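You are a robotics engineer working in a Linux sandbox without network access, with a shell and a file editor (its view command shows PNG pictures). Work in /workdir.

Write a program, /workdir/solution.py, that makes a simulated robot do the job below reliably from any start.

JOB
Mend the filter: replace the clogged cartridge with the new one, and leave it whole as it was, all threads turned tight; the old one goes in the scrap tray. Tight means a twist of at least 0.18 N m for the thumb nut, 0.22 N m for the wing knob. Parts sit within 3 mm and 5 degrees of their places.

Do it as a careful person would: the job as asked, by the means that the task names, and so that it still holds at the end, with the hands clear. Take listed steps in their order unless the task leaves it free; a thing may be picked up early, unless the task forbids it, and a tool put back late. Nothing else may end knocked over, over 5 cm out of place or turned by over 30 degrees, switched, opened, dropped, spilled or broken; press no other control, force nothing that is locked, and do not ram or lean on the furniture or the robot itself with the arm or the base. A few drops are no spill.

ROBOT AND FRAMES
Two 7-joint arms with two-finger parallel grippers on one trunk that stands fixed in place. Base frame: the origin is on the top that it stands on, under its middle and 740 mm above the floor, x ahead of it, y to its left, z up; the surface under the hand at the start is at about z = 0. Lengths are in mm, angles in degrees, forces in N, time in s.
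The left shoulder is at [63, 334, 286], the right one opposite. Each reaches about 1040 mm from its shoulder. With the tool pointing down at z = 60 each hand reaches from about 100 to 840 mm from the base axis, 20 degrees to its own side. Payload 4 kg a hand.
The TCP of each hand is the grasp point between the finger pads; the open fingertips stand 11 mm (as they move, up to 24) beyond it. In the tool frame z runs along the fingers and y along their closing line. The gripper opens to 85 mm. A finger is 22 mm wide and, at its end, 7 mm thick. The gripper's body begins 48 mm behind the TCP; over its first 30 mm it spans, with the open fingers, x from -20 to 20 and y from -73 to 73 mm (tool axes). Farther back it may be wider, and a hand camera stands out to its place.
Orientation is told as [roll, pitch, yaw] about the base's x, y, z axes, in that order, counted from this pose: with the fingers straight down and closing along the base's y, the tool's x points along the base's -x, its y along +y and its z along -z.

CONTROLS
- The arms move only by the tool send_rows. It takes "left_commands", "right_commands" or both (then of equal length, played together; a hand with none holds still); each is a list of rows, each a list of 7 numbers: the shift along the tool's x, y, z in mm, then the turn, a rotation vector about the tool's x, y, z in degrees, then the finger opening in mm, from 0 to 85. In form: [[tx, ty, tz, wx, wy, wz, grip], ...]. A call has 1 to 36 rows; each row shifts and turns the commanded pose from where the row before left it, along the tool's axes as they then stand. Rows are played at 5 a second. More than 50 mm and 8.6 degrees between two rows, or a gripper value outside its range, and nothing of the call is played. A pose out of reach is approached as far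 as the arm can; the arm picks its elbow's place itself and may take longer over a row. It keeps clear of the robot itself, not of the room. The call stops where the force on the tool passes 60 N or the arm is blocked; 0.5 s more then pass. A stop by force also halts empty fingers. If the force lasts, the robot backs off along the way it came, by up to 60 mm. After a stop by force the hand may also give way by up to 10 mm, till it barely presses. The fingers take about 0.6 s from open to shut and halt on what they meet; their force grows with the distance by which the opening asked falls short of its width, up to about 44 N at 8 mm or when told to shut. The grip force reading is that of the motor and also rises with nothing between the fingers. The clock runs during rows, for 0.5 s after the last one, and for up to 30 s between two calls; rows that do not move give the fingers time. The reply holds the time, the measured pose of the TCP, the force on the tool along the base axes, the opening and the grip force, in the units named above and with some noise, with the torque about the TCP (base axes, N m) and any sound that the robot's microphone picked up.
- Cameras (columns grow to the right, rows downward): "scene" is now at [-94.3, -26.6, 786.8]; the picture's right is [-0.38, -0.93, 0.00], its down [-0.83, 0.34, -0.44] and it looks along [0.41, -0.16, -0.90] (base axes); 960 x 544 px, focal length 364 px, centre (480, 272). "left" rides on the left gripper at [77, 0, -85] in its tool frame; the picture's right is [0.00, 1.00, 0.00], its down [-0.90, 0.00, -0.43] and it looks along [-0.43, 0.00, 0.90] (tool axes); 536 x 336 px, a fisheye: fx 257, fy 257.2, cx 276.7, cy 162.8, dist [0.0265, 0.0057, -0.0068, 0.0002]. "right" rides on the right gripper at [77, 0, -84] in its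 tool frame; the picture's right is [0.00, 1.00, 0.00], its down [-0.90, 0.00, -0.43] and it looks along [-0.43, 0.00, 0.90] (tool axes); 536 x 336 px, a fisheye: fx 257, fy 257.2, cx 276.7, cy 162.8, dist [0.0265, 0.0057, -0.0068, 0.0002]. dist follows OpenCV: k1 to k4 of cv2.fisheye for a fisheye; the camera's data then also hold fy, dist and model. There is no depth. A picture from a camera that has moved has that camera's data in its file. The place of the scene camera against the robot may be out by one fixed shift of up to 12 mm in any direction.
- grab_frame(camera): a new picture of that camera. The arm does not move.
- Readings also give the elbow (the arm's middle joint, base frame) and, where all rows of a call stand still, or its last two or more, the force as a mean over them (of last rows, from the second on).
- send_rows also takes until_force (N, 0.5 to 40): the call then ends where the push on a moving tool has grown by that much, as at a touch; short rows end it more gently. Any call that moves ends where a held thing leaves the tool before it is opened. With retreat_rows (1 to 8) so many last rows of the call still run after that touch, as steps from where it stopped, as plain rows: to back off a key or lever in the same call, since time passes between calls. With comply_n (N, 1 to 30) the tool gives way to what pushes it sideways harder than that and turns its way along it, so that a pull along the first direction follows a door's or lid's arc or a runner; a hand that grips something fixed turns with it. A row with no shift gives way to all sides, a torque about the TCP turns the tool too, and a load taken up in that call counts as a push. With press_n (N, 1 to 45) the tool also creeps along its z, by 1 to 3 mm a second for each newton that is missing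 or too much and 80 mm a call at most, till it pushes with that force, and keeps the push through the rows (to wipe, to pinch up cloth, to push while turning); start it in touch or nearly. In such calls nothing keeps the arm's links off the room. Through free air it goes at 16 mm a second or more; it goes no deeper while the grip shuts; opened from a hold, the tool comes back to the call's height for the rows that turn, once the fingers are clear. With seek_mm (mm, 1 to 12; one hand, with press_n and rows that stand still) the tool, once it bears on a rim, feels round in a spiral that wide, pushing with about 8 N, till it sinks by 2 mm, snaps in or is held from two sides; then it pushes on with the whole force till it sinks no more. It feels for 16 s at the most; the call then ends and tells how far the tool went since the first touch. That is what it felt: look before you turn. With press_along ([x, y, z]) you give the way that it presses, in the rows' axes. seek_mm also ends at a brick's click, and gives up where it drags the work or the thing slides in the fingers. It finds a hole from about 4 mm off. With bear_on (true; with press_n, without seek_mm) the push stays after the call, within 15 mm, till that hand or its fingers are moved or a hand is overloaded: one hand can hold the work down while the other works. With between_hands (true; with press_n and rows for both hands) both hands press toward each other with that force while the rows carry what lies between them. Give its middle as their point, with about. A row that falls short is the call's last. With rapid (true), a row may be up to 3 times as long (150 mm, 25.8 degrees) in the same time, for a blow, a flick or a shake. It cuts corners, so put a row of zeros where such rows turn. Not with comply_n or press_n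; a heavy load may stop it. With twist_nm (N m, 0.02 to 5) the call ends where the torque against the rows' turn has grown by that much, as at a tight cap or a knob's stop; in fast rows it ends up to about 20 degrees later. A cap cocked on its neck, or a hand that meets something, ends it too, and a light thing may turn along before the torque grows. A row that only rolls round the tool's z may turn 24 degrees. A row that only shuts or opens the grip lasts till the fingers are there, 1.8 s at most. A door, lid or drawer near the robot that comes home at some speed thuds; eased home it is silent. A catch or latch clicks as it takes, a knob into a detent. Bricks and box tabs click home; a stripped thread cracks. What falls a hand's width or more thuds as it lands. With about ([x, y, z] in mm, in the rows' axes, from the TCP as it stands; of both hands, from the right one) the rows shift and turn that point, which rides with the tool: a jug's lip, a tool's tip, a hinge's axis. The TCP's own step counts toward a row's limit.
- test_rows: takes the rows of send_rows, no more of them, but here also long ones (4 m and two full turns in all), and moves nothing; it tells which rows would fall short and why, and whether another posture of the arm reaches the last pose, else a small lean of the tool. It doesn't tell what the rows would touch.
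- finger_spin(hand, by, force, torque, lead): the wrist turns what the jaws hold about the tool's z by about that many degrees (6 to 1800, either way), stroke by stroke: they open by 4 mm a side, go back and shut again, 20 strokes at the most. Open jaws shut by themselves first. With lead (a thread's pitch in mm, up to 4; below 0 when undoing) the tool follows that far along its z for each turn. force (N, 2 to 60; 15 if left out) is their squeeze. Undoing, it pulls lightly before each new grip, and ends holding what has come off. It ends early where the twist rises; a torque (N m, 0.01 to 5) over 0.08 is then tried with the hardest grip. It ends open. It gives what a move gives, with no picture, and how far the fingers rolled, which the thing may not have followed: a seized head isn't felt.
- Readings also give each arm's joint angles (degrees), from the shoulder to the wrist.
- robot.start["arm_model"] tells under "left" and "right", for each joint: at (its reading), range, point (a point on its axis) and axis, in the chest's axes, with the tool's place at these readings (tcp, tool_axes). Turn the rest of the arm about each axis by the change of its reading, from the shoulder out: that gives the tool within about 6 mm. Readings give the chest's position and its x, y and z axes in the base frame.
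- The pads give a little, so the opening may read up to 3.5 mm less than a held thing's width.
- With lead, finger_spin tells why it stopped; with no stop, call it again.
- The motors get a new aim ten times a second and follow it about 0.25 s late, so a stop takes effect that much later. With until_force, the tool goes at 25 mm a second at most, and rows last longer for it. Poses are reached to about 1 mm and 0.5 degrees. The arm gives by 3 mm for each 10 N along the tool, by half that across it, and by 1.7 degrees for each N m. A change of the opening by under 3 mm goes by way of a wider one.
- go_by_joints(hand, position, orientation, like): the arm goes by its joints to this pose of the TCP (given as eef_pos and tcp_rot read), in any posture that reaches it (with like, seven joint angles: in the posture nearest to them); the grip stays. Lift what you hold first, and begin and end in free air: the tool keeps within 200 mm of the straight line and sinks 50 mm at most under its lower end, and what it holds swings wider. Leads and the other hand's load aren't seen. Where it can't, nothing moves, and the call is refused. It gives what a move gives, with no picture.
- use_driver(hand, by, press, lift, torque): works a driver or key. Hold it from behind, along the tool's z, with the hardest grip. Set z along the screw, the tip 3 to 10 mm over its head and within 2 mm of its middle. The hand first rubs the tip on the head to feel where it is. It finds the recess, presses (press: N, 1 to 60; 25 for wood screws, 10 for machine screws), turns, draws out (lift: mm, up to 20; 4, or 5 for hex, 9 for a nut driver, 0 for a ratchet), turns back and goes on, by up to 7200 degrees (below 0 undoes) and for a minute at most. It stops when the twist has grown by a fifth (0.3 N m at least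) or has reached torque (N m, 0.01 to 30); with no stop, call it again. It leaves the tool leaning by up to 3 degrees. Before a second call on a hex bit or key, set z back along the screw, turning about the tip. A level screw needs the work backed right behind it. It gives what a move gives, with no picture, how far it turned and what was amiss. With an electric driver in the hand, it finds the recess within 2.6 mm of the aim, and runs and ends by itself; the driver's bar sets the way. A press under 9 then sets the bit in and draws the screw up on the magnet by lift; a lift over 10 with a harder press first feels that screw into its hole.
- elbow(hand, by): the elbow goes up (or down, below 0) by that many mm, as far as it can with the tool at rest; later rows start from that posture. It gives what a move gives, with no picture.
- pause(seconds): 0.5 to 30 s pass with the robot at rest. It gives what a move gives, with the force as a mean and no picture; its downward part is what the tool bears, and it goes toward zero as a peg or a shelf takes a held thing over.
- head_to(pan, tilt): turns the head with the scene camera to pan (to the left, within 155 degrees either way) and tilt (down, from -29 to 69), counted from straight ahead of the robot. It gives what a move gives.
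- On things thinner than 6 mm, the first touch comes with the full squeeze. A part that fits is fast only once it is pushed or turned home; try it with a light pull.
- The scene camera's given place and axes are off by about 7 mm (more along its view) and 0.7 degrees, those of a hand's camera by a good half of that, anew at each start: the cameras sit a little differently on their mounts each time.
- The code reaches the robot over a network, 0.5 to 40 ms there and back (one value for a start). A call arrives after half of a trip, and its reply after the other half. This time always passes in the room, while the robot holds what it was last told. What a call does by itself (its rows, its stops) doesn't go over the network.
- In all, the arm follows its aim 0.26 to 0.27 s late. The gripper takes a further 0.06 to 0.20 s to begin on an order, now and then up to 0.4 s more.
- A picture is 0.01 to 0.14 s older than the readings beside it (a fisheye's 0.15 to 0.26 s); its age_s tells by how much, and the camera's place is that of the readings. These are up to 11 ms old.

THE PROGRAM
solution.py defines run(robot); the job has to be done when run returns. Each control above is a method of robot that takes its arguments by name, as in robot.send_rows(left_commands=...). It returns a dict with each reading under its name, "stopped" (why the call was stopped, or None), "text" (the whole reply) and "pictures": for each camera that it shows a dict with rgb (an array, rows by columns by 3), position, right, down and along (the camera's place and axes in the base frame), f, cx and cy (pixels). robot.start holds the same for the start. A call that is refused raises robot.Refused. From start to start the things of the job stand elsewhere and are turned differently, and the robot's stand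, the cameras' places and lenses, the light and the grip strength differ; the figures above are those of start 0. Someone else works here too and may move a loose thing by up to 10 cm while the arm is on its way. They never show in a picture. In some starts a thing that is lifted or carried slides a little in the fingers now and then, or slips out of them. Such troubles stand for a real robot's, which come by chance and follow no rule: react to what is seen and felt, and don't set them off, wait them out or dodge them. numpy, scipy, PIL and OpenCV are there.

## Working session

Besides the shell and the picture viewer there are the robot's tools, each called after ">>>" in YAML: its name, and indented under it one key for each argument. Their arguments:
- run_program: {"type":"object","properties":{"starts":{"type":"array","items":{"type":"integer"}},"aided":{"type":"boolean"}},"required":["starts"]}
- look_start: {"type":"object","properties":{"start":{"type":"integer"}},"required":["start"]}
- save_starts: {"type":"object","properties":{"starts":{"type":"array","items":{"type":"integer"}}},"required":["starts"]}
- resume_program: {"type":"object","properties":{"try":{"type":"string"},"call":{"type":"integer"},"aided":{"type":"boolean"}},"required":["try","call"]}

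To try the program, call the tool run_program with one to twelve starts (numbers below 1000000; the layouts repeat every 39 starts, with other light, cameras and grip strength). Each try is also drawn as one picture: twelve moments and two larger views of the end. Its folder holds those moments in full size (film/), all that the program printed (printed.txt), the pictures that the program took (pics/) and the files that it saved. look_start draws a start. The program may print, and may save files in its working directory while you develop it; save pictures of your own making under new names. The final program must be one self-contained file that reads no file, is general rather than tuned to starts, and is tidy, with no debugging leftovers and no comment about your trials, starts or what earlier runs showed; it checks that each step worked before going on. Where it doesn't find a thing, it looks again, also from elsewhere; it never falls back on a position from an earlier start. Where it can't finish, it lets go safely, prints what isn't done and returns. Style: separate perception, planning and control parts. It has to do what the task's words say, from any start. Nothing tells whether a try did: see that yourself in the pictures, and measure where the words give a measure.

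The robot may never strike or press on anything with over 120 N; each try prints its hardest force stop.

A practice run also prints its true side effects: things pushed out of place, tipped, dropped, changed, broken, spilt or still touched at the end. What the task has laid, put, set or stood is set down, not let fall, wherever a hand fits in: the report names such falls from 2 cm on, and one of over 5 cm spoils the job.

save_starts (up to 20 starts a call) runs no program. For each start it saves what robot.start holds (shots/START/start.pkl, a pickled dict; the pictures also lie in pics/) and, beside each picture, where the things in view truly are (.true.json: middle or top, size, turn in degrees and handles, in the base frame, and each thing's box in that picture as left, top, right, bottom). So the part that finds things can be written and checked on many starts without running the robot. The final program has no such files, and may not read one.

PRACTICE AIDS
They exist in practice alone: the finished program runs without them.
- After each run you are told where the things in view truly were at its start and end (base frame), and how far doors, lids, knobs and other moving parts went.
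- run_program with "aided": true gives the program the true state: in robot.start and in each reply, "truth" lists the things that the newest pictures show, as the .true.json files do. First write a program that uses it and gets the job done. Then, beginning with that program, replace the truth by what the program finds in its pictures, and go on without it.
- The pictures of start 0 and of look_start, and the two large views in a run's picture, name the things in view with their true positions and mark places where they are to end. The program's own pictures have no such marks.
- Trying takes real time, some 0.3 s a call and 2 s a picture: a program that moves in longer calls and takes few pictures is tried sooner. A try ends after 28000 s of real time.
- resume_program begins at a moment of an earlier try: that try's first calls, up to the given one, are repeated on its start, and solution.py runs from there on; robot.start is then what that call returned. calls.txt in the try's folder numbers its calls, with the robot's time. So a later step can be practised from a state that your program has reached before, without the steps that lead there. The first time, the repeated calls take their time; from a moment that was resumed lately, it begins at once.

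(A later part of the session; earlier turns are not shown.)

```bash
cd /workdir && cat src/d_control.py | head -360
```

```text
# ======================================================================================
# Control
# ======================================================================================

class Link:
    """The robot, and the newest of each of its readings."""

    def __init__(self, robot):
        self.robot, self.reading = robot, dict(robot.start)

    def call(self, control, **arguments):
        try:
            reply = getattr(self.robot, control)(**arguments)
        except self.robot.Refused as refusal:
            raise NoWay(f"{control} was refused: {refusal}") from refusal
        self.reading.update(reply)
        return reply


class Hand:
    """Moves one arm and its fingers. Rows count from the commanded pose, which `aim` keeps track of."""

    ROWS = 36                                       # in one call
    STEP, SLOW, TURN, ROLL = 40.0, 15.0, 7.5, 22.5  # mm and degrees in one row
    UP = [0.0, -5.0, 0.0, 60.0, 0.0, 85.0, 0.0]     # joint angles: the elbow upright, the hand high over the table

    def __init__(self, link, side):
        self.link, self.side = link, side
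        self.kinematics = Kinematics(link.reading, side)
        self.aim = self.place
        self.opening = 85.0
        self.holding = None
        self.held = None        # the place of the held part in the tool's frame
        self.held_gap = 0.0

    def _read(self, name):
        return np.array(self.link.reading[f"{self.side}_{name}"], float)

    position = property(lambda self: self._read("eef_pos"))
    force = property(lambda self: self._read("contact_force"))
    torque = property(lambda self: self._read("wrist_torque"))
    joints = property(lambda self: self._read("joint angles"))
    gap = property(lambda self: float(self._read("finger_gap")))
    place = property(lambda self: Place(self.position, turn("xyz", self._read("tcp_rot")) @ tool_axes(0, 0)))
    pose = property(lambda self: self.aim.tool_pose)

    def balls(self):
        return np.vstack([self.kinematics.balls(self.joints[None])[1][0], self.kinematics.base_balls()])

    def hold(self, part, place):
        self.holding, self.held, self.held_gap = part, self.place.inverse @ place, self.gap

    def load(self):
        """Points of the held part and of the fingertips, in the tool's frame."""
        if not self.holding:
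            return None
        points = np.vstack([self.holding.points[::2], np.outer([0, 1, 2], self.holding.middle)])
        return np.vstack([self.held.put(points), rectangle(11, self.gap / 2, finger_tip(self.gap), 1)])

    def hang(self, lean):
        """How far the held part, or a fingertip, is under the TCP at this lean."""
        return -(self.load() @ tool_axes(0, lean)[2]).min()

    def still(self, count=1):
        return [[0.0] * 6 + [self.opening]] * count

    def rows_through(self, poses):
        last, rows = self.aim, []
        for pose in poses:
            place = Place.of_tool(pose)
            spin = Rotation.from_matrix(last.axes.T @ place.axes).as_rotvec(degrees=True)
            rows.append([*map(float, (place.origin - last.origin) @ last.axes), *map(float, spin), self.opening])
            last = place
        return rows

    def roll_rows(self, yaw_by, rise=0.0, rate=ROLL):
        count = int(np.ceil(abs(yaw_by) / rate - 0.02))
        return [[0.0, 0.0, float(-rise / count), 0.0, 0.0, float(-yaw_by / count), self.opening] for _ in range(count)]

    def grip_rows(self, opening):
        self.opening = float(opening)
        return self.still()

    def played(self, rows, stopped):
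        """Moves the aim on by the rows; after a stop or a shortfall it begins anew where the tool is."""
        for row in rows:
            self.aim = self.aim.nudged(np.array(row[:6]))
        shift, angle = self.aim.apart(self.place)
        if stopped or shift > 7 or angle > 3.5:
            self.aim = self.place

    def send(self, rows, **limits):
        """Plays the rows; tells whether something stopped them."""
        stopped = self.link.call("send_rows", **{f"{self.side}_commands": rows}, **limits)["stopped"]
        self.played(rows, stopped or "press_n" in limits)
        if self.holding and ("left the tool" in (stopped or "") or self.gap < self.held_gap / 2 - 2):
            part, self.holding = self.holding, None
            raise Lost(f"the {part.name} slipped from the fingers")
        return bool(stopped)

    def path(self, waypoints, step, angle=TURN):
        """Poses from here through the waypoints."""
        here = self.pose
        here[3] = waypoints[0][3] + wrap(here[3] - waypoints[0][3])
        return densify(np.array([here, *waypoints]), step, angle)

    def follow(self, waypoints, step=STEP):
        """Goes through free air, and slows down at the end."""
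        poses = self.path(waypoints, step)
        if len(poses) > 1:
            poses = np.vstack([poses[:-1], poses[-1] + np.outer([0.4, 0.12, 0], poses[-2] - poses[-1])])
        for _ in range(len(poses) // self.ROWS + 4):
            if self.send(self.rows_through(poses[:self.ROWS])):
                raise NoWay(f"the {self.side} arm was stopped on its way")
            last, poses = poses[:self.ROWS][-1], poses[self.ROWS:]
            if np.abs(wrap(self.pose - last)).max() > 0.5:
                poses = np.vstack([self.path([last], step / 2, self.TURN / 2), poses])
            elif not len(poses):
                return
        raise NoWay(f"the {self.side} arm fell short of its aim")

    def settle(self, pose, within=0.6):
        """In free air: goes to the pose, and takes up what the move leaves over."""
        goal = Place.of_tool(pose)
        if max(goal.apart(self.aim)) > 0.3:
            self.send(self.rows_through(self.path([pose], 8, 4)))
        for _ in range(3):
            shift, angle = goal.apart(self.place)
            if shift < within and angle < max(within, 0.8):
                return
            self.aim = self.place
            self.send(self.rows_through(self.path([pose], 8, 4)))

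    def feel(self, pose, force):
        """Goes slowly to the pose; tells whether it met something on the way."""
        poses = self.path([pose], 4)
        return any(self.send(self.rows_through(poses[first:first + self.ROWS]), until_force=force)
                   for first in range(0, len(poses), self.ROWS))

    def seek_down(self, width):
        """Feels round for the hole under the held part, and pushes it in."""
        self.send(self.still(4), press_n=8, seek_mm=width, press_along=[float(value) for value in -self.aim.axes[2]])

    def grip(self, opening):
        self.holding = None
        self.send(self.grip_rows(opening))

    def raise_elbow(self):
        if abs(self.kinematics.elbow_swing(self.joints[None])[0]) > 80 and abs(self.joints[6]) < 130:
            self.link.call("elbow", hand=self.side, by=400)

    def rise(self, z, step=STEP):
        if self.position[2] < z - 1:
            self.follow([raised(self.pose, z)], step)

    def stand_up(self):
        """Takes the arm out of the way, into a posture from which it moves with ease. Tells whether it moved."""
        if np.abs(self.joints - self.UP).max() < 5:
            return False
        with contextlib.suppress(NoWay):
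            self.rise(World.UNKNOWN_TOP + 75)
        tcp, axes, _, _ = self.kinematics.forward(np.array([self.UP]))
        angles = Rotation.from_matrix(axes[0] @ tool_axes(0, 0).T).as_euler("xyz", degrees=True)
        with contextlib.suppress(NoWay):
            self.link.call("go_by_joints", hand=self.side, position=tcp[0].tolist(), orientation=angles.tolist(),
                           like=self.UP)
        self.aim = self.place
        return True


class Eyes:
    """Takes pictures, with the cameras' errors taken out and the robot masked."""

    def __init__(self, link, hands):
        self.link, self.hands = link, hands
        self.mount = np.zeros(6)

    def _grab(self, camera):
        return self.link.call("grab_frame", camera=camera)["pictures"][camera]

    def scene(self):
        view = View(self._grab("scene"))
        balls = np.vstack([stand_balls(), *(hand.balls() for hand in self.hands)])
        return Picture(view, view.behind(balls + [0, 0, 0, 8]))

    def from_hand(self, hand):
        self.link.call("pause", seconds=0.5)
        view = View(self._grab(hand.side), self.mount)
        others = [other.balls() for other in self.hands if other is not hand]
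        hidden = view.behind(np.vstack([stand_balls(), hand.kinematics.base_balls(), *others]))
        hidden |= view.covered(finger_solids(hand.gap), hand.place, 2)
        if hand.holding:
            hidden |= view.covered(hand.holding.solids, hand.place @ hand.held, 8)
        return Picture(view, hidden | view.beyond_lens())


class Job:
    """Takes the filter apart, swaps the cartridge and builds it up again."""

    MOVES = 20      # at the most, for one step of the job

    def __init__(self, robot):
        self.link = Link(robot)
        self.hands = [Hand(self.link, side) for side in ("left", "right")]
        self.eyes = Eyes(self.link, self.hands)
        self.world = World()
        self.hand = self.planner = self.scene = None
        self.failed_poses = []

    def steps(self):
        world = self.world
        return [("find the filter", self.survey),
                ("take off the wing knob", lambda: self.bring(KNOB, self.park, world.is_parked)),
                ("take off the bowl", lambda: self.bring(BOWL, self.park, world.is_parked)),
                ("take off the thumb nut", lambda: self.bring(NUT, self.park, world.is_parked)),
                ("put the clogged cartridge in the scrap tray", self.discard),
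                ("fit the new cartridge", lambda: self.bring(NEW, self.put_on, world.is_fitted)),
                ("turn the thumb nut tight", lambda: self.bring(NUT, self.put_on, world.is_fitted)),
                ("fit the bowl", lambda: self.bring(BOWL, self.put_on, world.is_fitted)),
                ("turn the wing knob tight", lambda: self.bring(KNOB, self.put_on, world.is_fitted)),
                ("draw back", lambda: self.hand.stand_up())]

    def bring(self, part, put, is_done):
        """Does what comes next for the part, wherever it has got to, till it is where it belongs."""
        hand, world = self.hand, self.world
        for _ in range(self.MOVES):
            try:
                if hand.holding:
                    put(part)
                elif part not in world.places:
                    self.search(part)
                    if not (is_done(part) or world.on_rod(part)):
                        self.recover(part)
                elif is_done(part):
                    return
                elif world.on_rod(part):
                    self.take_off(part)
                else:
                    self.pick_up(part)
            except Lost as loss:
                print(f"  {loss}")
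                world.lose(part, hand.position[:2])
                hand.grip(part.opening)
                hand.rise(TRAVEL, 20)
            except NoWay as hindrance:
                print(f"  {hindrance}")
                if not hand.holding:
                    hand.stand_up()
        raise Trouble(f"the {part.name} could not be brought to its place")

    def discard(self):
        self.find(TRAY)
        self.bring(OLD, self.scrap, self.world.is_scrapped)

    def let_go(self):
        """After a failure: sets down what is held, on a bare spot or else where it is, and takes the hand away."""
        hand = self.hand
        if hand.holding:
            with contextlib.suppress(Trouble):
                self.park(hand.holding)
        if hand.holding:
            hand.feel(raised(hand.pose, 0.0), 4)
        hand.grip(max(hand.opening, min(hand.gap + 12, 85)))
        hand.stand_up()

    # ---- getting about ----

    def planner_for(self, hand):
        others = [other.balls() for other in self.hands if other is not hand]
        return Planner(hand.kinematics, self.world, np.vstack([stand_balls(), *others]))

    def go_over(self, ends, hover=0.0, without=(), penalties=None, limit=Planner.UNFIT):
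        """Brings the hand over the best of the end poses, an empty one to the height `hover`. Gives that end."""
        hand = self.hand
        penalties = 8 * np.abs(ends[:, 4] - ends[0, 4]) if penalties is None else penalties
        for failed in self.failed_poses:
            alike = np.abs(np.c_[ends[:, :3] - failed[:3], wrap(ends[:, 3:] - failed[3:])]) < [20, 20, 20, 25, 12]
            penalties = penalties + 400 * alike.all(1)
        if not hand.holding:
            hand.raise_elbow()
        route, cost = self.planner.route(hand.joints, hand.pose, ends, without, penalties, hand.load())
        if cost > Planner.RISKY and not hand.holding and hand.stand_up():
            route, cost = self.planner.route(hand.joints, hand.pose, ends, without, penalties)
        print(f"  route to {np.round(route[-1])} cost {cost:.0f}", route[:, 2].round() if hand.holding else '')  #D
        if cost > limit:
            raise NoWay("there is no safe way for the arm")
        if hand.holding:
            hand.rise(route[1, 2], 12)
        way = route[2:-1] if hand.holding else [*route[:-1], raised(route[-1], max(hover, route[-1, 2]))]
        try:
            hand.follow(way, Hand.STEP if cost < Planner.CRAMPED else Hand.SLOW)
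        except NoWay:
            self.failed_poses.append(route[-1])
            raise
        hand.settle(way[-1], 1.5)
        return route[-1]

    def view(self, spot, close=False, shunned=()):
        """A picture of the spot from a yaw unlike the shunned ones; None if the arm cannot get there."""
        hand = self.hand
        ends, penalties = viewpoints(spot, self.world.table, close)
        fresh = (np.abs(wrap(ends[:, [3]] - shunned)) > 70).all(1)
        try:
            self.go_over(ends[fresh], penalties=penalties[fresh], limit=Planner.RISKY)
        except NoWay:
            return None
        return self.eyes.from_hand(hand)

    # ---- finding things ----

    def survey(self):
        """Finds the filter, the tray and the new cartridge, and chooses the arm that does the job."""
        world = self.world
        for hand in self.hands:
            hand.stand_up()
        for pan in (0, 45, -45, 90, -90):
            self.link.call("head_to", pan=pan, tilt=60)
            self.scene = self.eyes.scene()
            found = self.scene.find_filter()
            if found:
                break
        else:
            raise Trouble("the filter is nowhere in sight")
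        self.note_filter(found, found.yaw)
        self.map_table()
        self.hand = min(self.hands, key=lambda hand: self.planner_for(hand).job_cost(hand.joints, hand.pose))
        self.planner = self.planner_for(self.hand)
        self.calibrate()
        self.scene.view.position += world.filter.origin - found.origin
        self.map_table()
        for part in (TRAY, NEW):
            if part not in world.places:
                self.find(part)
                world.table = TableMap(self.scene, world.things())

    def note_filter(self, place, knob_yaw):
        self.world.filter = place
        self.world.places = {part: Place.upright(place.xy, part.seat, knob_yaw) for part in (OLD, NUT, BOWL, KNOB)}

    def stands_free(self, part, place):
        """Whether the scene picture shows nothing else close round the place; that rules out the leaflet's drawings."""
        return TableMap(self.scene, self.world.things(part) + [(part, place)]).open_radius(place.xy) > 55

    def map_table(self):
        """Maps the table, with the tray and the new cartridge if the scene picture shows them."""
        world = self.world
        for part, least in ((TRAY, 0.3), (NEW, 0.5)):
            finder = Finder(part, [self.scene], world.things())
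            for place, _ in finder.ranked(finder.guesses(world.is_near), Finder.ON_TABLE, least):
                print(f"  scene: {part.name}", place.xy.round(), round(_, 2))  #D
                if self.stands_free(part, place):
                    world.places[part] = place
                    break
        world.table = TableMap(self.scene, world.things())

    def calibrate(self):
        """Looks at the filter from several sides, which gives its axis and the hand camera's error."""
        hand = self.hand
```

```bash
cd /workdir && cat src/d_control.py | tail -n +361
```

```text
        pose = self.go_over(approaches([*self.world.filter.xy, 195]), 270, (FILTER,))
        pictures = [self.eyes.from_hand(hand)]
        guess = pictures[0].find_filter() or self.world.filter
        hand.follow([np.r_[guess.xy, pose[2:]]])
        end = self.planner.stroke_end(hand.joints, hand.pose, 1)
        for yaw_by in (end - hand.pose[3], -180, 90):
            hand.send(hand.roll_rows(yaw_by) + hand.still())
            pictures.append(self.eyes.from_hand(hand))
        self.go_over(approaches([*guess.xy, 190], (OLD.lean,)), without=(FILTER,))
        pictures.append(self.eyes.from_hand(hand))
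        place, knob, self.eyes.mount, quality = calibrate(pictures, guess)
        print(f"  filter {place.xy.round(2)} knob {knob.yaw:.1f} mount {self.eyes.mount.round(2)} {quality:.2f}")  #D
        if quality < 0.4:
            raise Trouble("the filter could not be made out from close by")
        self.note_filter(place, knob.yaw)

    def look(self, part, within):
        """Looks for a part that should stand on the table under the hand. If it does not, it is lost."""
        world = self.world
        thought = Place.upright(world.places[part].xy, 0.0, world.places[part].yaw)
        finder = Finder(part, [self.eyes.from_hand(self.hand)], world.things(part))
        guesses = finder.guesses(lambda point: np.linalg.norm(point - thought.origin) < within)
        fits = finder.ranked([thought, *guesses], Finder.ON_TABLE, 0.0)
        print(f"  hand: {part.name}", [(place.xy.round(1), round(score, 2)) for place, score in fits[:2]])  #D
        if fits[0][1] < part.likeness:
            return world.lose(part)
        world.places[part] = fits[0][0]
        return fits[0][0]

    def glances(self, centre):
        """Wide pictures of a spot, and then of the table all round it."""
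        around = centre + 250 * heading(np.arange(0, 360, 60.0))
        return filter(None, map(self.view, [centre, *around[self.world.table.open_radius(around) > -60]]))

    def find(self, part):
        """Finds a thing that stands on the table, from where it is thought to be or from the filter."""
        world = self.world
        thought = [world.places[part]] if part in world.places else []
        for picture in self.glances((thought or [world.filter])[0].xy):
            finder = Finder(part, [picture], world.things(part))
            guesses = thought + finder.guesses(world.is_near)
            for place, _ in finder.ranked(guesses, Finder.ON_TABLE, 0.5 if part is TRAY else 0.75):
                print(f"  find: {part.name}", place.xy.round(1), round(_, 2))  #D
                if world.may_rest_at(place.origin * [1, 1, 0]) or self.stands_free(part, place):
                    world.places[part] = place
                    return
        raise Trouble(f"the {part.name} is nowhere in sight")

    def sightings(self, part):
        """Spots where a lost part may be: where it last was, then where wide pictures show its like."""
        world = self.world
        centre = world.last_known[part]
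        yield centre
        for picture in self.glances(centre):
            finder = Finder(part, [picture], world.things(), alike_only=True)
            fits = finder.ranked(finder.guesses(world.may_rest_at, toppled=True), Finder.ANYHOW, 0.4)
            print(f"  glance: {part.name}", [(place.xy.round(), round(score, 2)) for place, score in fits[:4]])  #D
            yield from (place.put(part.middle)[:2] for place, _ in fits[:6])
        yield world.filter.xy

    def search(self, part):
        self.hand.opening, inspected = 85.0, []
        for spot in self.sightings(part):
            if all(np.linalg.norm(spot - other) > 40 for other in inspected):
                inspected.append(spot)
                if self.inspect(part, spot):
                    return
        raise Trouble(f"the {part.name} is nowhere in sight")

    def inspect(self, part, spot):
        """Looks at a spot from three sides; tells whether the part is there, and notes how it lies."""
        world, pictures, yaws = self.world, [], []
        while len(pictures) < 3 and (picture := self.view(spot, True, yaws)):
            pictures.append(picture)
            yaws.append(self.hand.pose[3])
        if not pictures:
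            return False
        fits = locate(part, pictures, spot, world.things(), world.may_rest_at)
        print(f"  inspect: {part.name}", [(place.put(part.middle).round(), round(place.tilt), round(score, 2)) for place, score in fits[:6]])  #D
        if fits and fits[0][1] > part.likeness:
            world.places[part] = fits[0][0]
        return part in world.places

    # ---- handling parts ----

    def grasp(self, part, pose, place, widths):
        """Goes down round the part and shuts the fingers; tells whether they hold something that wide."""
        hand, opening = self.hand, self.hand.opening
        blocked = hand.feel(pose, 10)
        if not blocked:
            hand.settle(pose)
        if hand.position[2] < pose[2] + 5:
            hand.grip(0)
            if widths[0] < hand.gap < widths[1]:
                hand.hold(part, place)
                del self.world.places[part]
                return True
        self.failed_poses.append(pose)
        hand.grip(opening)
        hand.rise(TRAVEL, 20)
        self.world.lose(part)
        return False

    def lift(self):
        hand = self.hand
        if hand.feel(raised(hand.pose, hand.pose[2] + 30), 18):
            raise Lost(f"the {hand.holding.name} is caught")

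    def pick_up(self, part):
        """Takes a part that stands on the table, after a look from above and one from close by."""
        hand, thought = self.hand, self.world.places[part]
        hand.opening = max(part.opening, 66.0)
        pose = self.go_over(usual_grasps(part, thought), max(125, part.grip + 60), (part,))

        def aim(place, z):
            yaw = pose[3] + (wrap(place.yaw - pose[3], part.period) if part.period else 0.0)
            return np.array([*place.xy, z, yaw, part.lean])

        place = self.look(part, 150)
        if place is None or np.linalg.norm(place.xy - thought.xy) > 25:
            return
        near = aim(place, part.height + 28)
        hand.follow([raised(near, hand.pose[2]), near], Hand.SLOW)
        hand.settle(near, 1.0)
        place = self.look(part, 12)
        if place and np.linalg.norm(place.xy - near[:2]) < 8:
            hand.opening = part.opening
            hand.settle(aim(place, near[2]))
            self.grasp(part, aim(place, part.grip), place, (part.width - 4, part.width + 4))

    def recover(self, part):
        """Takes a part that lies anyhow. Unless that gives the usual hold, it turns the part and sets it down."""
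        hand, place = self.hand, self.world.places[part]
        ends, penalties, width = recovering_grasps(part, place)
        hand.opening = part.opening if place.tilt < 50 else min(width + 26, 85)
        pose = self.go_over(ends, TRAVEL, (part,), penalties)
        hand.settle(raised(pose, hand.pose[2]))
        if self.grasp(part, pose, place, (min(width - 5, 10), 2 * part.radius + 2.5)):
            self.lift()
            if place.tilt > 5 or pose[4] != part.lean:
                self.park(part, releasing_lean(part, righting_lean(part, place, pose)))

    def set_down(self, pose, slack):
        """Lowers the held part till it bears. Tells whether that is within `slack` of the pose; if so it lets go."""
        hand, part = self.hand, self.hand.holding
        hand.feel(raised(pose, pose[2] - 10), 4)
        arrived = hand.position[2] < pose[2] + slack
        if arrived:
            hand.grip(np.clip(hand.gap + 14, 33, 85))
            if part.rim and pose[4] > 30:
                hand.follow([hand.pose + [*(35 * heading(pose[3])), 5, 0, 0]], Hand.SLOW)
        else:
            self.failed_poses.append(pose)
        hand.rise(max(hand.position[2] + 45, part.height + 30), 20)
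        return arrived

    def park(self, part, lean=None):
        """Sets the held part down on a bare spot of the table. If it does not stand there, it has to be looked at."""
        hand, lean = self.hand, part.lean if lean is None else lean
        for slack in (14, SLIDE + 4, 2 * SLIDE, 3 * SLIDE):
            ends = self.planner.parking(hand.joints, hand.pose, part, hand.held.put(part.middle), hand.hang(lean),
                                        lean, hand.load(), [pose[:2] for pose in self.failed_poses])
            pose = self.go_over(ends)
            place = Place.of_tool(pose) @ hand.held
            if self.set_down(pose, slack):
                self.world.places[part] = Place.upright(place.put(part.middle), 0.0, pose[3])
                if place.tilt > 50:
                    self.world.lose(part)
                return
        raise Trouble(f"there is no bare spot for the {part.name}")

    def scrap(self, part):
        """Sets the held part down in the tray, and looks whether the tray was where it was thought to be."""
        hand, world = self.hand, self.world
        tray = world.places[TRAY]
        ends = approaches([*tray.xy, TRAY_FLOOR + part.grip], TRAY_LEANS, tray.yaw, TRAY.period)
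        pose = self.go_over(ends, without=(TRAY,))
        if self.set_down(raised(pose, TRAY_FLOOR + hand.hang(pose[4])), SLIDE + 4):
            world.places[part] = Place.upright(pose, TRAY_FLOOR)
        self.find(TRAY)
        if part in world.places and not world.is_scrapped(part):
            world.lose(part)

    def take_off(self, part):
        """Takes a part off the rod."""
        hand, world = self.hand, self.world
        place = Place.upright(world.filter.xy, max(world.places[part].z, part.seat), world.places[part].yaw)
        hand.opening = part.opening
        pose = self.go_over(usual_grasps(part, place), 180, (FILTER,))
        near = raised(pose, place.z + part.height + 26)
        hand.follow([near], Hand.SLOW)
        hand.settle(near)
        if self.grasp(part, pose, place, (part.width - 4, part.width + 4)):
            world.tight.discard(part)
            if part.pitch:
                self.unscrew(part, place.z - part.seat)
            self.lift()

    def put_on(self, part):
        """Brings the held part over the rod and down to its place, and turns it tight if it has a thread."""
        hand, world = self.hand, self.world
        hang = hand.hang(part.lean)
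        foot = hand.held.origin * [1, 0, 1]
        ends = approaches([*world.filter.xy, part.seat + part.travel], (part.lean,), point=foot)
        pose = self.go_over(ends, without=(FILTER,))
        near = raised(pose, part.entry + hang + SLIDE)
        hand.follow([near], Hand.SLOW)
        hand.settle(near)
        hand.feel(raised(pose, pose[2] - 5), 5)
        print(f"  {part.name} stops {hand.position[2] - pose[2]:.1f} over its place")  #D
        if hand.position[2] > pose[2] + 1.5:
            hand.seek_down(6)
            print(f"  {part.name} stops {hand.position[2] - pose[2]:.1f} over its place")  #D
        proud = hand.position[2] - pose[2]
        if proud > 6.5:
            self.lift()
            self.park(part)
            return
        sure = self.screw_on(part) if part.pitch else proud < 2.5
        hand.grip(part.opening)
        hand.rise(180, 25)
        world.places[part] = Place.upright(world.filter.xy, part.seat, hand.pose[3])
        if not sure:
            world.lose(part)

    # ---- threads ----

    def regrip(self, part, risen, end, way):
        """Lets go, centres on the rod and goes back half a turn if need be.
        Gives the rows that grip again, and how far the stroke then has to go."""
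        hand = self.hand
        hand.holding = None
        z = part.seat + part.grip + np.clip(risen, 0, part.travel)
        centred = np.array([*self.world.filter.xy, z, hand.pose[3], 0.0])
        to_go = wrap(way * (end - centred[3]) - 90) + 90
        back = Planner.STROKE if to_go < 70 else 0.0
        hand.send(hand.grip_rows(part.opening) + hand.rows_through([centred]) + hand.roll_rows(-way * back))
        hand.aim.origin += 0.7 * (hand.position - hand.aim.origin)
        centred[3] = hand.pose[3]
        return hand.rows_through([centred]) + hand.grip_rows(0), to_go + back

    def check_grip(self, part):
        if abs(self.hand.gap - part.width) > 5:
            raise Lost(f"the fingers do not hold the {part.name}")

    def unscrew(self, part, risen):
        """Half turns with a light pull, till the part follows the pull."""
        hand = self.hand
        end = self.planner.stroke_end(hand.joints, hand.pose, 1)
        hand.holding, rows, to_go = None, [], max(end - hand.pose[3], 20.0)
        for _ in range(round(2 * part.travel / part.pitch) + 10):
            lead = part.pitch * to_go / 360
            risen += lead
            pull = 2.5 * min(to_go / 180, 1) if risen > 0.7 * part.travel else 0.0
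            hand.send(rows + hand.roll_rows(to_go, lead + pull) + hand.still(3 if pull else 0))
            self.check_grip(part)
            print(f"  risen {risen:.2f} z {hand.position[2]} F {hand.force} gap {hand.gap}")  #D
            if pull and hand.force[2] > -3 and not hand.feel(raised(hand.pose, hand.pose[2] + 7), 7):
                hand.hold(part, Place.upright(hand.position, hand.position[2] - part.grip, hand.pose[3]))
                return
            rows, to_go = self.regrip(part, risen, end, 1)
        raise Trouble(f"the {part.name} does not come off its thread")

    def screw_on(self, part):
        """Half turns down the thread till the twist rises; tells whether the part came home and is tight.
        Fingers that slip before the firm twist is reached must have met the twist asked for three times."""
        hand, risen, jams, arrivals = self.hand, part.travel, 0, 0
        end = self.planner.stroke_end(hand.joints, hand.pose, -1)
        for _ in range(round(2 * part.travel / part.pitch) + 10):
            rows, to_go = self.regrip(part, risen, end, -1)
            yaw = hand.pose[3]
            rows += hand.roll_rows(-to_go, -part.pitch * to_go / 360 - 0.8, 12 if risen < part.pitch else Hand.ROLL)
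            met = hand.send(rows, twist_nm=1.1 * part.twist)
            self.check_grip(part)
            risen -= part.pitch * (wrap(yaw - hand.pose[3] - 120) + 120) / 360
            print(f"  left {risen:.2f} z {hand.position[2]} F {hand.force} T {hand.torque} gap {hand.gap} {met}")  #D
            if met and risen > 1.2 * part.pitch:
                jams += 1
                if jams == 3:
                    break
            elif met:
                arrivals += 1
                if self.tighten(part, end) or arrivals == 3:
                    self.world.tight.add(part)
                    return True
        return False

    def tighten(self, part, end):
        """With a fresh grip, turns slowly on; tells whether the twist grew firm."""
        hand = self.hand
        hand.send(self.regrip(part, 0.0, end, -1)[0] + hand.still(3))
        self.check_grip(part)
        yaw = hand.pose[3]  #D
        missing = float(np.clip(part.firm - hand.torque[2], 0.7 * part.firm, 1.3 * part.firm))
        stopped = hand.send(hand.roll_rows(-66, 0, 2) + hand.still(3), twist_nm=missing)  #D
        print(f"  tight {stopped} {missing:.2f} after {wrap(yaw - hand.pose[3]):.0f} gap {hand.gap}", hand.torque)  #D
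        return stopped  #D
        return hand.send(hand.roll_rows(-66, 0, 2) + hand.still(3), twist_nm=missing)


def run(robot):
    job = Job(robot)
    steps = job.steps()
    for index, (name, step) in enumerate(steps):
        print(f"{name} ({job.link.reading['clock']:.0f} s)")
        try:
            step()
        except Trouble as trouble:
            print(f"Stopped: {trouble}. Not done: {'; '.join(name for name, _ in steps[index:])}.")
            if job.hand:
                with contextlib.suppress(Trouble):
                    job.let_go()
            return
```

View /workdir/runs/047_start3018/film.png

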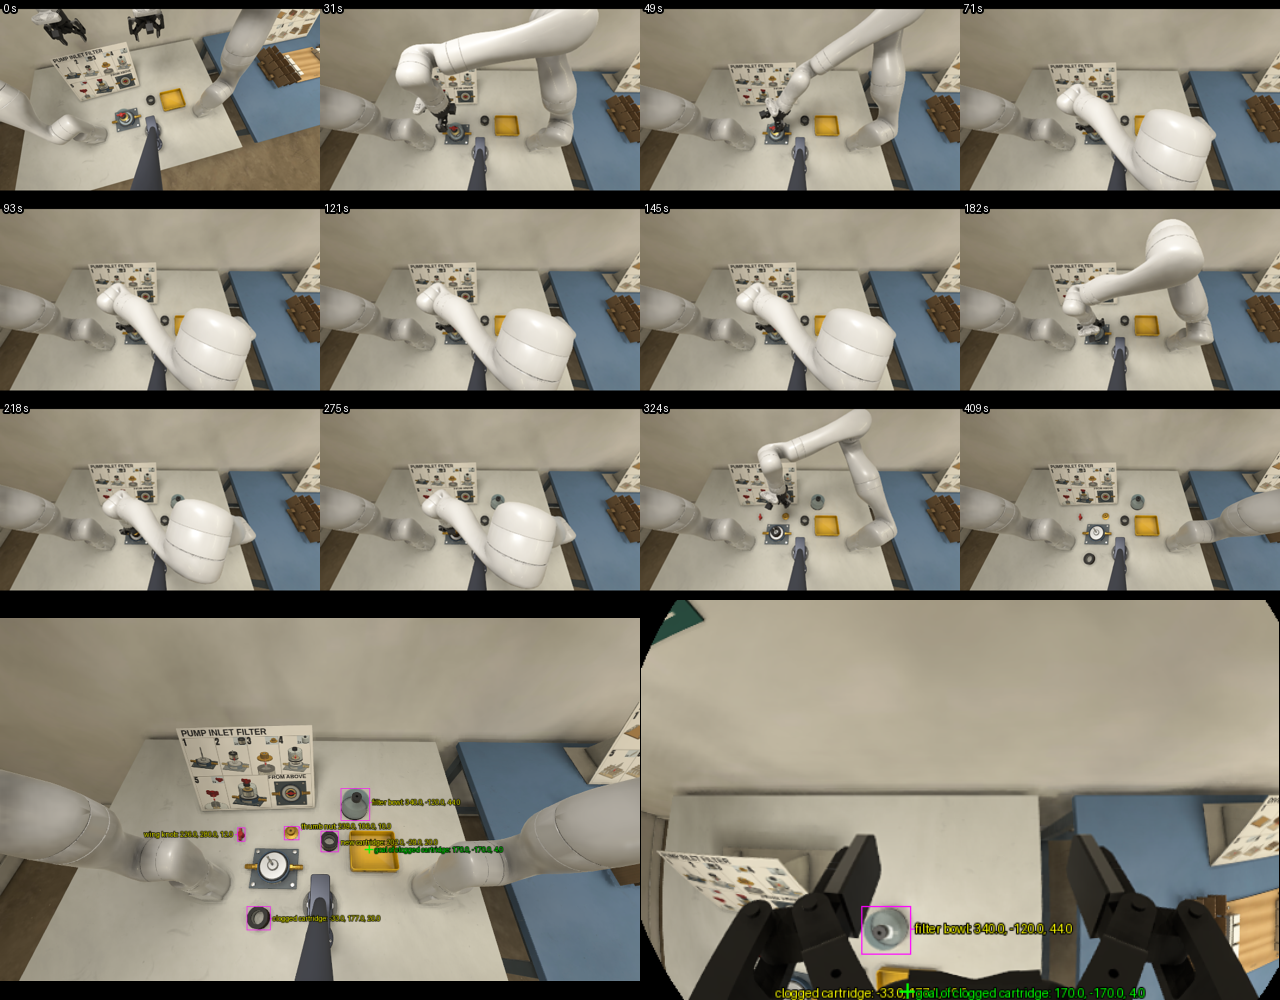

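```bash
cd /workdir && cat dev.py; cat dbg.sh; cat mk.py; ls runs/047_start3018; cat runs/047_start3018/calls.txt | tail -50
```

```text
# ---------------- development hooks (not part of the final program) ----------------
import pickle as _pk, time as _time, sys as _sys
import builtins as _b
np.set_printoptions(precision=1, suppress=True, linewidth=200, legacy='1.25')
_dbg = []
def print(*a):
    line = ' '.join(map(str, a)).replace('array', ''); _dbg.append(line)
    if line.startswith(('Stopped', 'real', '!')): _b.print(line[:200])
    if len(_dbg) % 20 == 0: open('debug.txt', 'w').write('\n'.join(_dbg) + '\n')
_call = Link.call
_state = {'last': {}, 'n': 0, 'rel': None, 'job': None, 'log': [], 'inspect': 0}
_NAMES = {'bowl': 'filter bowl'}
def _dev_call(self, control, **arguments):
    reply = _call(self, control, **arguments)
    _state['n'] += 1
    job = _state['job']
    T = {t['name']: t for t in reply.get('truth', []) if 'centre' in t}
    held = job.hand.holding if job and job.hand else None
    if reply.get('stopped') and 'until_force' not in arguments and 'twist_nm' not in arguments or reply.get('heard') or 'out of reach' in reply.get('text', '') and control != 'elbow':
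        print(f"    [call {_state['n']} {control}] stopped={str(reply.get('stopped'))[:150]} heard={reply.get('heard')}", [l[:120] for l in reply['text'].split('\n') if 'out of reach' in l])
    for name, t in T.items():
        old = _state['last'].get(name)
        if held and name == _NAMES.get(held.name, held.name):
            h = job.hand
            rel = h.place.inverse.put(t['centre']) - h.held.put(held.middle)
            if _state['rel'] is None or _state['rel'][0] != name or np.abs(rel - _state['rel'][1]).max() > 2:
                print(f"    [call {_state['n']} t={self.reading['clock']}] in hand {name}: off {rel.round(1)} tilt {t['tilt']} tcp z {h.position[2]} gap {h.gap}")
                _state['rel'] = (name, rel)
        elif old and (np.linalg.norm(np.subtract(t['centre'], old['centre'])) > 8 or abs(t['tilt'] - old['tilt']) > 3):
            print(f"    [call {_state['n']} t={self.reading['clock']}] MOVED {name}: {old['centre']} -> {t['centre']} tilt {t['tilt']} yaw {t['yaw']}", job.hand.position if job.hand else '')
        _state['last'][name] = t
    if control == 'grab_frame':
        f = _sys._getframe(3)
        if f.f_code.co_name == 'view': _spot = f.f_locals['spot']; f = f.f_back
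        else: _spot = None
        W = job.world
        _state['log'].append(dict(n=_state['n'], camera=arguments['camera'], pic=reply['pictures'][arguments['camera']],
            reading={k: v for k, v in self.reading.items() if k not in ('pictures', 'text', 'truth')}, truth=dict(_state['last']),
            held=held and held.name, mount=job.eyes.mount.copy(), where=f.f_code.co_name + '/' + f.f_back.f_code.co_name,
            spot=_spot, things=W.filter and [(p.name, q.origin, q.axes) for p, q in W.things()],
            part=getattr(f.f_locals.get('part'), 'name', None), side=job.hand and job.hand.side))
    return reply
Link.call = _dev_call
_played = Hand.played
def _dev_played(self, rows, stopped):
    aim = self.aim
    for row in rows:
        aim = aim.nudged(np.array(row[:6]))
    shift, angle = aim.apart(self.place)
    if not stopped and (shift > 7 or angle > 3.5):
        print(f"    [call {_state['n']}] {self.side} off aim {shift:.1f} mm {angle:.1f} deg, {len(rows)} rows, q {self.joints}")
    _played(self, rows, stopped)
Hand.played = _dev_played
_init = Job.__init__
def _dev_init(self, robot):
    _init(self, robot); _state['job'] = self
    _state['last'].update({t['name']: t for t in robot.start.get('truth', []) if 'centre' in t})
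    _state['rng'] = np.random.default_rng(int(abs(robot.start['pictures'].get('scene', {'position': [0]})['position'][0]) * 1000 + abs(robot.start['left_eef_pos'][0]) * 10))
Job.__init__ = _dev_init
_steps = Job.steps
def _dev_steps(self):
    def wrap_step(index, step):
        def go():
            _state['step'] = index
            if self.hand:
                W = self.world
                _pk.dump(dict(n=_state['n'], side=self.hand.side, mount=self.eyes.mount, filter=(W.filter.origin, W.filter.axes), table=W.table.__dict__,
                    tight=[p.name for p in W.tight], places={p.name: (q.origin, q.axes) for p, q in W.places.items()}, opening=self.hand.opening, scene=self.scene.view.picture, shidden=self.scene.hidden, last=_state['last']), open(f'state{index}.pkl', 'wb'))
                print(f'    [state{index} saved after call {_state["n"]}]')
            step()
        return go
    steps = [(name, wrap_step(i, step)) for i, (name, step) in enumerate(_steps(self))]
    if RESUME:
        S = _pk.load(open(f'/workdir/runs/{RESUME[0]}/state{RESUME[1]}.pkl', 'rb')); W = self.world
        P = {p.name: p for p in (KNOB, BOWL, NUT, OLD, NEW, TRAY)}
        self.hand = self.hands[S['side'] == 'right']; self.hand.opening = S['opening']
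        self.eyes.mount = S['mount']
        if 'scene' in S: self.scene = Picture(View(S['scene']), S['shidden'])
        W.filter = Place(*S['filter']); W.table = TableMap.__new__(TableMap); W.table.__dict__.update(S['table'])
        W.tight = {P[n] for n in S['tight']}; W.places = {P[n]: Place(*q) for n, q in S['places'].items()}
        self.planner = self.planner_for(self.hand); _state['n'] = S['n']; _state['last'].update(S['last'])
        steps = steps[RESUME[1]:RESUME[2]]
    return steps
Job.steps = _dev_steps
RESUME = None
_run = run
def run(robot):
    t = _time.time()
    try:
        _run(robot)
    finally:
        _pk.dump(_state['log'], open('log.pkl', 'wb'))
        print('real time', round(_time.time() - t), 'calls', _state['n'], 'clock', _state['job'].link.reading['clock'], 'slips', sum('slipped' in l for l in _dbg), 'seeks', sum('it sank' in l for l in _dbg))
        open('debug.txt', 'w').write('\n'.join(_dbg) + '\n')
#!/bin/bash
# dbg.sh RUN_START [from-pattern] [to-pattern]: the debug log without the routine lines
sed -n "/${2:-.}/,/${3:-^real}/p" runs/$1/debug.txt | grep -vE "^  risen|^  left |state[0-9] saved|route to \[[^]]* (206|188|210|251)\. [^]]*\] cost [0-9]{1,3} $|route to .* cost [0-9]{1,2} $" | sed -E 's/\(\(\[ */[/g; s/\]\)/]/g; s/  +/ /g; s/(inspect: [a-z ]+ \[[^)]*\)[^)]*\)).*/\1/; s/the commanded pose is now the measured one//; s/(cost [0-9]+) \[.*/\1/' | cut -c1-${W:-170}
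import sys,glob
src=''.join(open(f).read() for f in sorted(glob.glob('src/[a-y]_*.py')))
if sys.argv[1:]==['-']: src=''.join(l for l in src.splitlines(True) if not l.rstrip().endswith('#D'))
open('core.py','w').write(src)
extra=''.join(open(f).read() for f in sys.argv[1:] if f!='-')
if len(sys.argv)>1: open('solution.py','w').write(src+extra)
calls.txt
film
film.png
pics
printed.txt
solution.py
107 283.6 s send_rows
108 287.9 s send_rows
109 291.9 s send_rows
110 296.0 s send_rows
111 299.8 s send_rows
112 303.6 s send_rows
113 307.3 s send_rows
114 311.4 s send_rows
115 312.4 s send_rows
116 314.5 s send_rows
117 317.4 s send_rows
118 320.8 s send_rows
119 321.9 s send_rows
120 323.8 s send_rows
121 326.3 s elbow
122 330.9 s send_rows
123 331.9 s pause
124 331.9 s grab_frame
125 336.1 s send_rows
126 336.8 s send_rows
127 337.8 s pause
128 337.8 s grab_frame
129 339.8 s elbow
130 346.3 s send_rows
131 347.3 s pause
132 347.3 s grab_frame
133 356.3 s send_rows
134 357.0 s send_rows
135 358.0 s pause
136 358.0 s grab_frame
137 359.4 s elbow
138 363.5 s send_rows
139 365.7 s send_rows
140 366.4 s send_rows
141 367.3 s send_rows
142 368.0 s send_rows
143 370.5 s send_rows
144 371.2 s send_rows
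145 372.0 s send_rows
146 372.7 s send_rows
147 374.4 s send_rows
148 376.5 s send_rows
149 391.4 s send_rows
150 394.1 s send_rows
151 397.4 s send_rows
152 398.4 s send_rows
153 399.9 s send_rows
154 400.8 s send_rows
155 403.1 s send_rows
156 408.8 s go_by_joints
```

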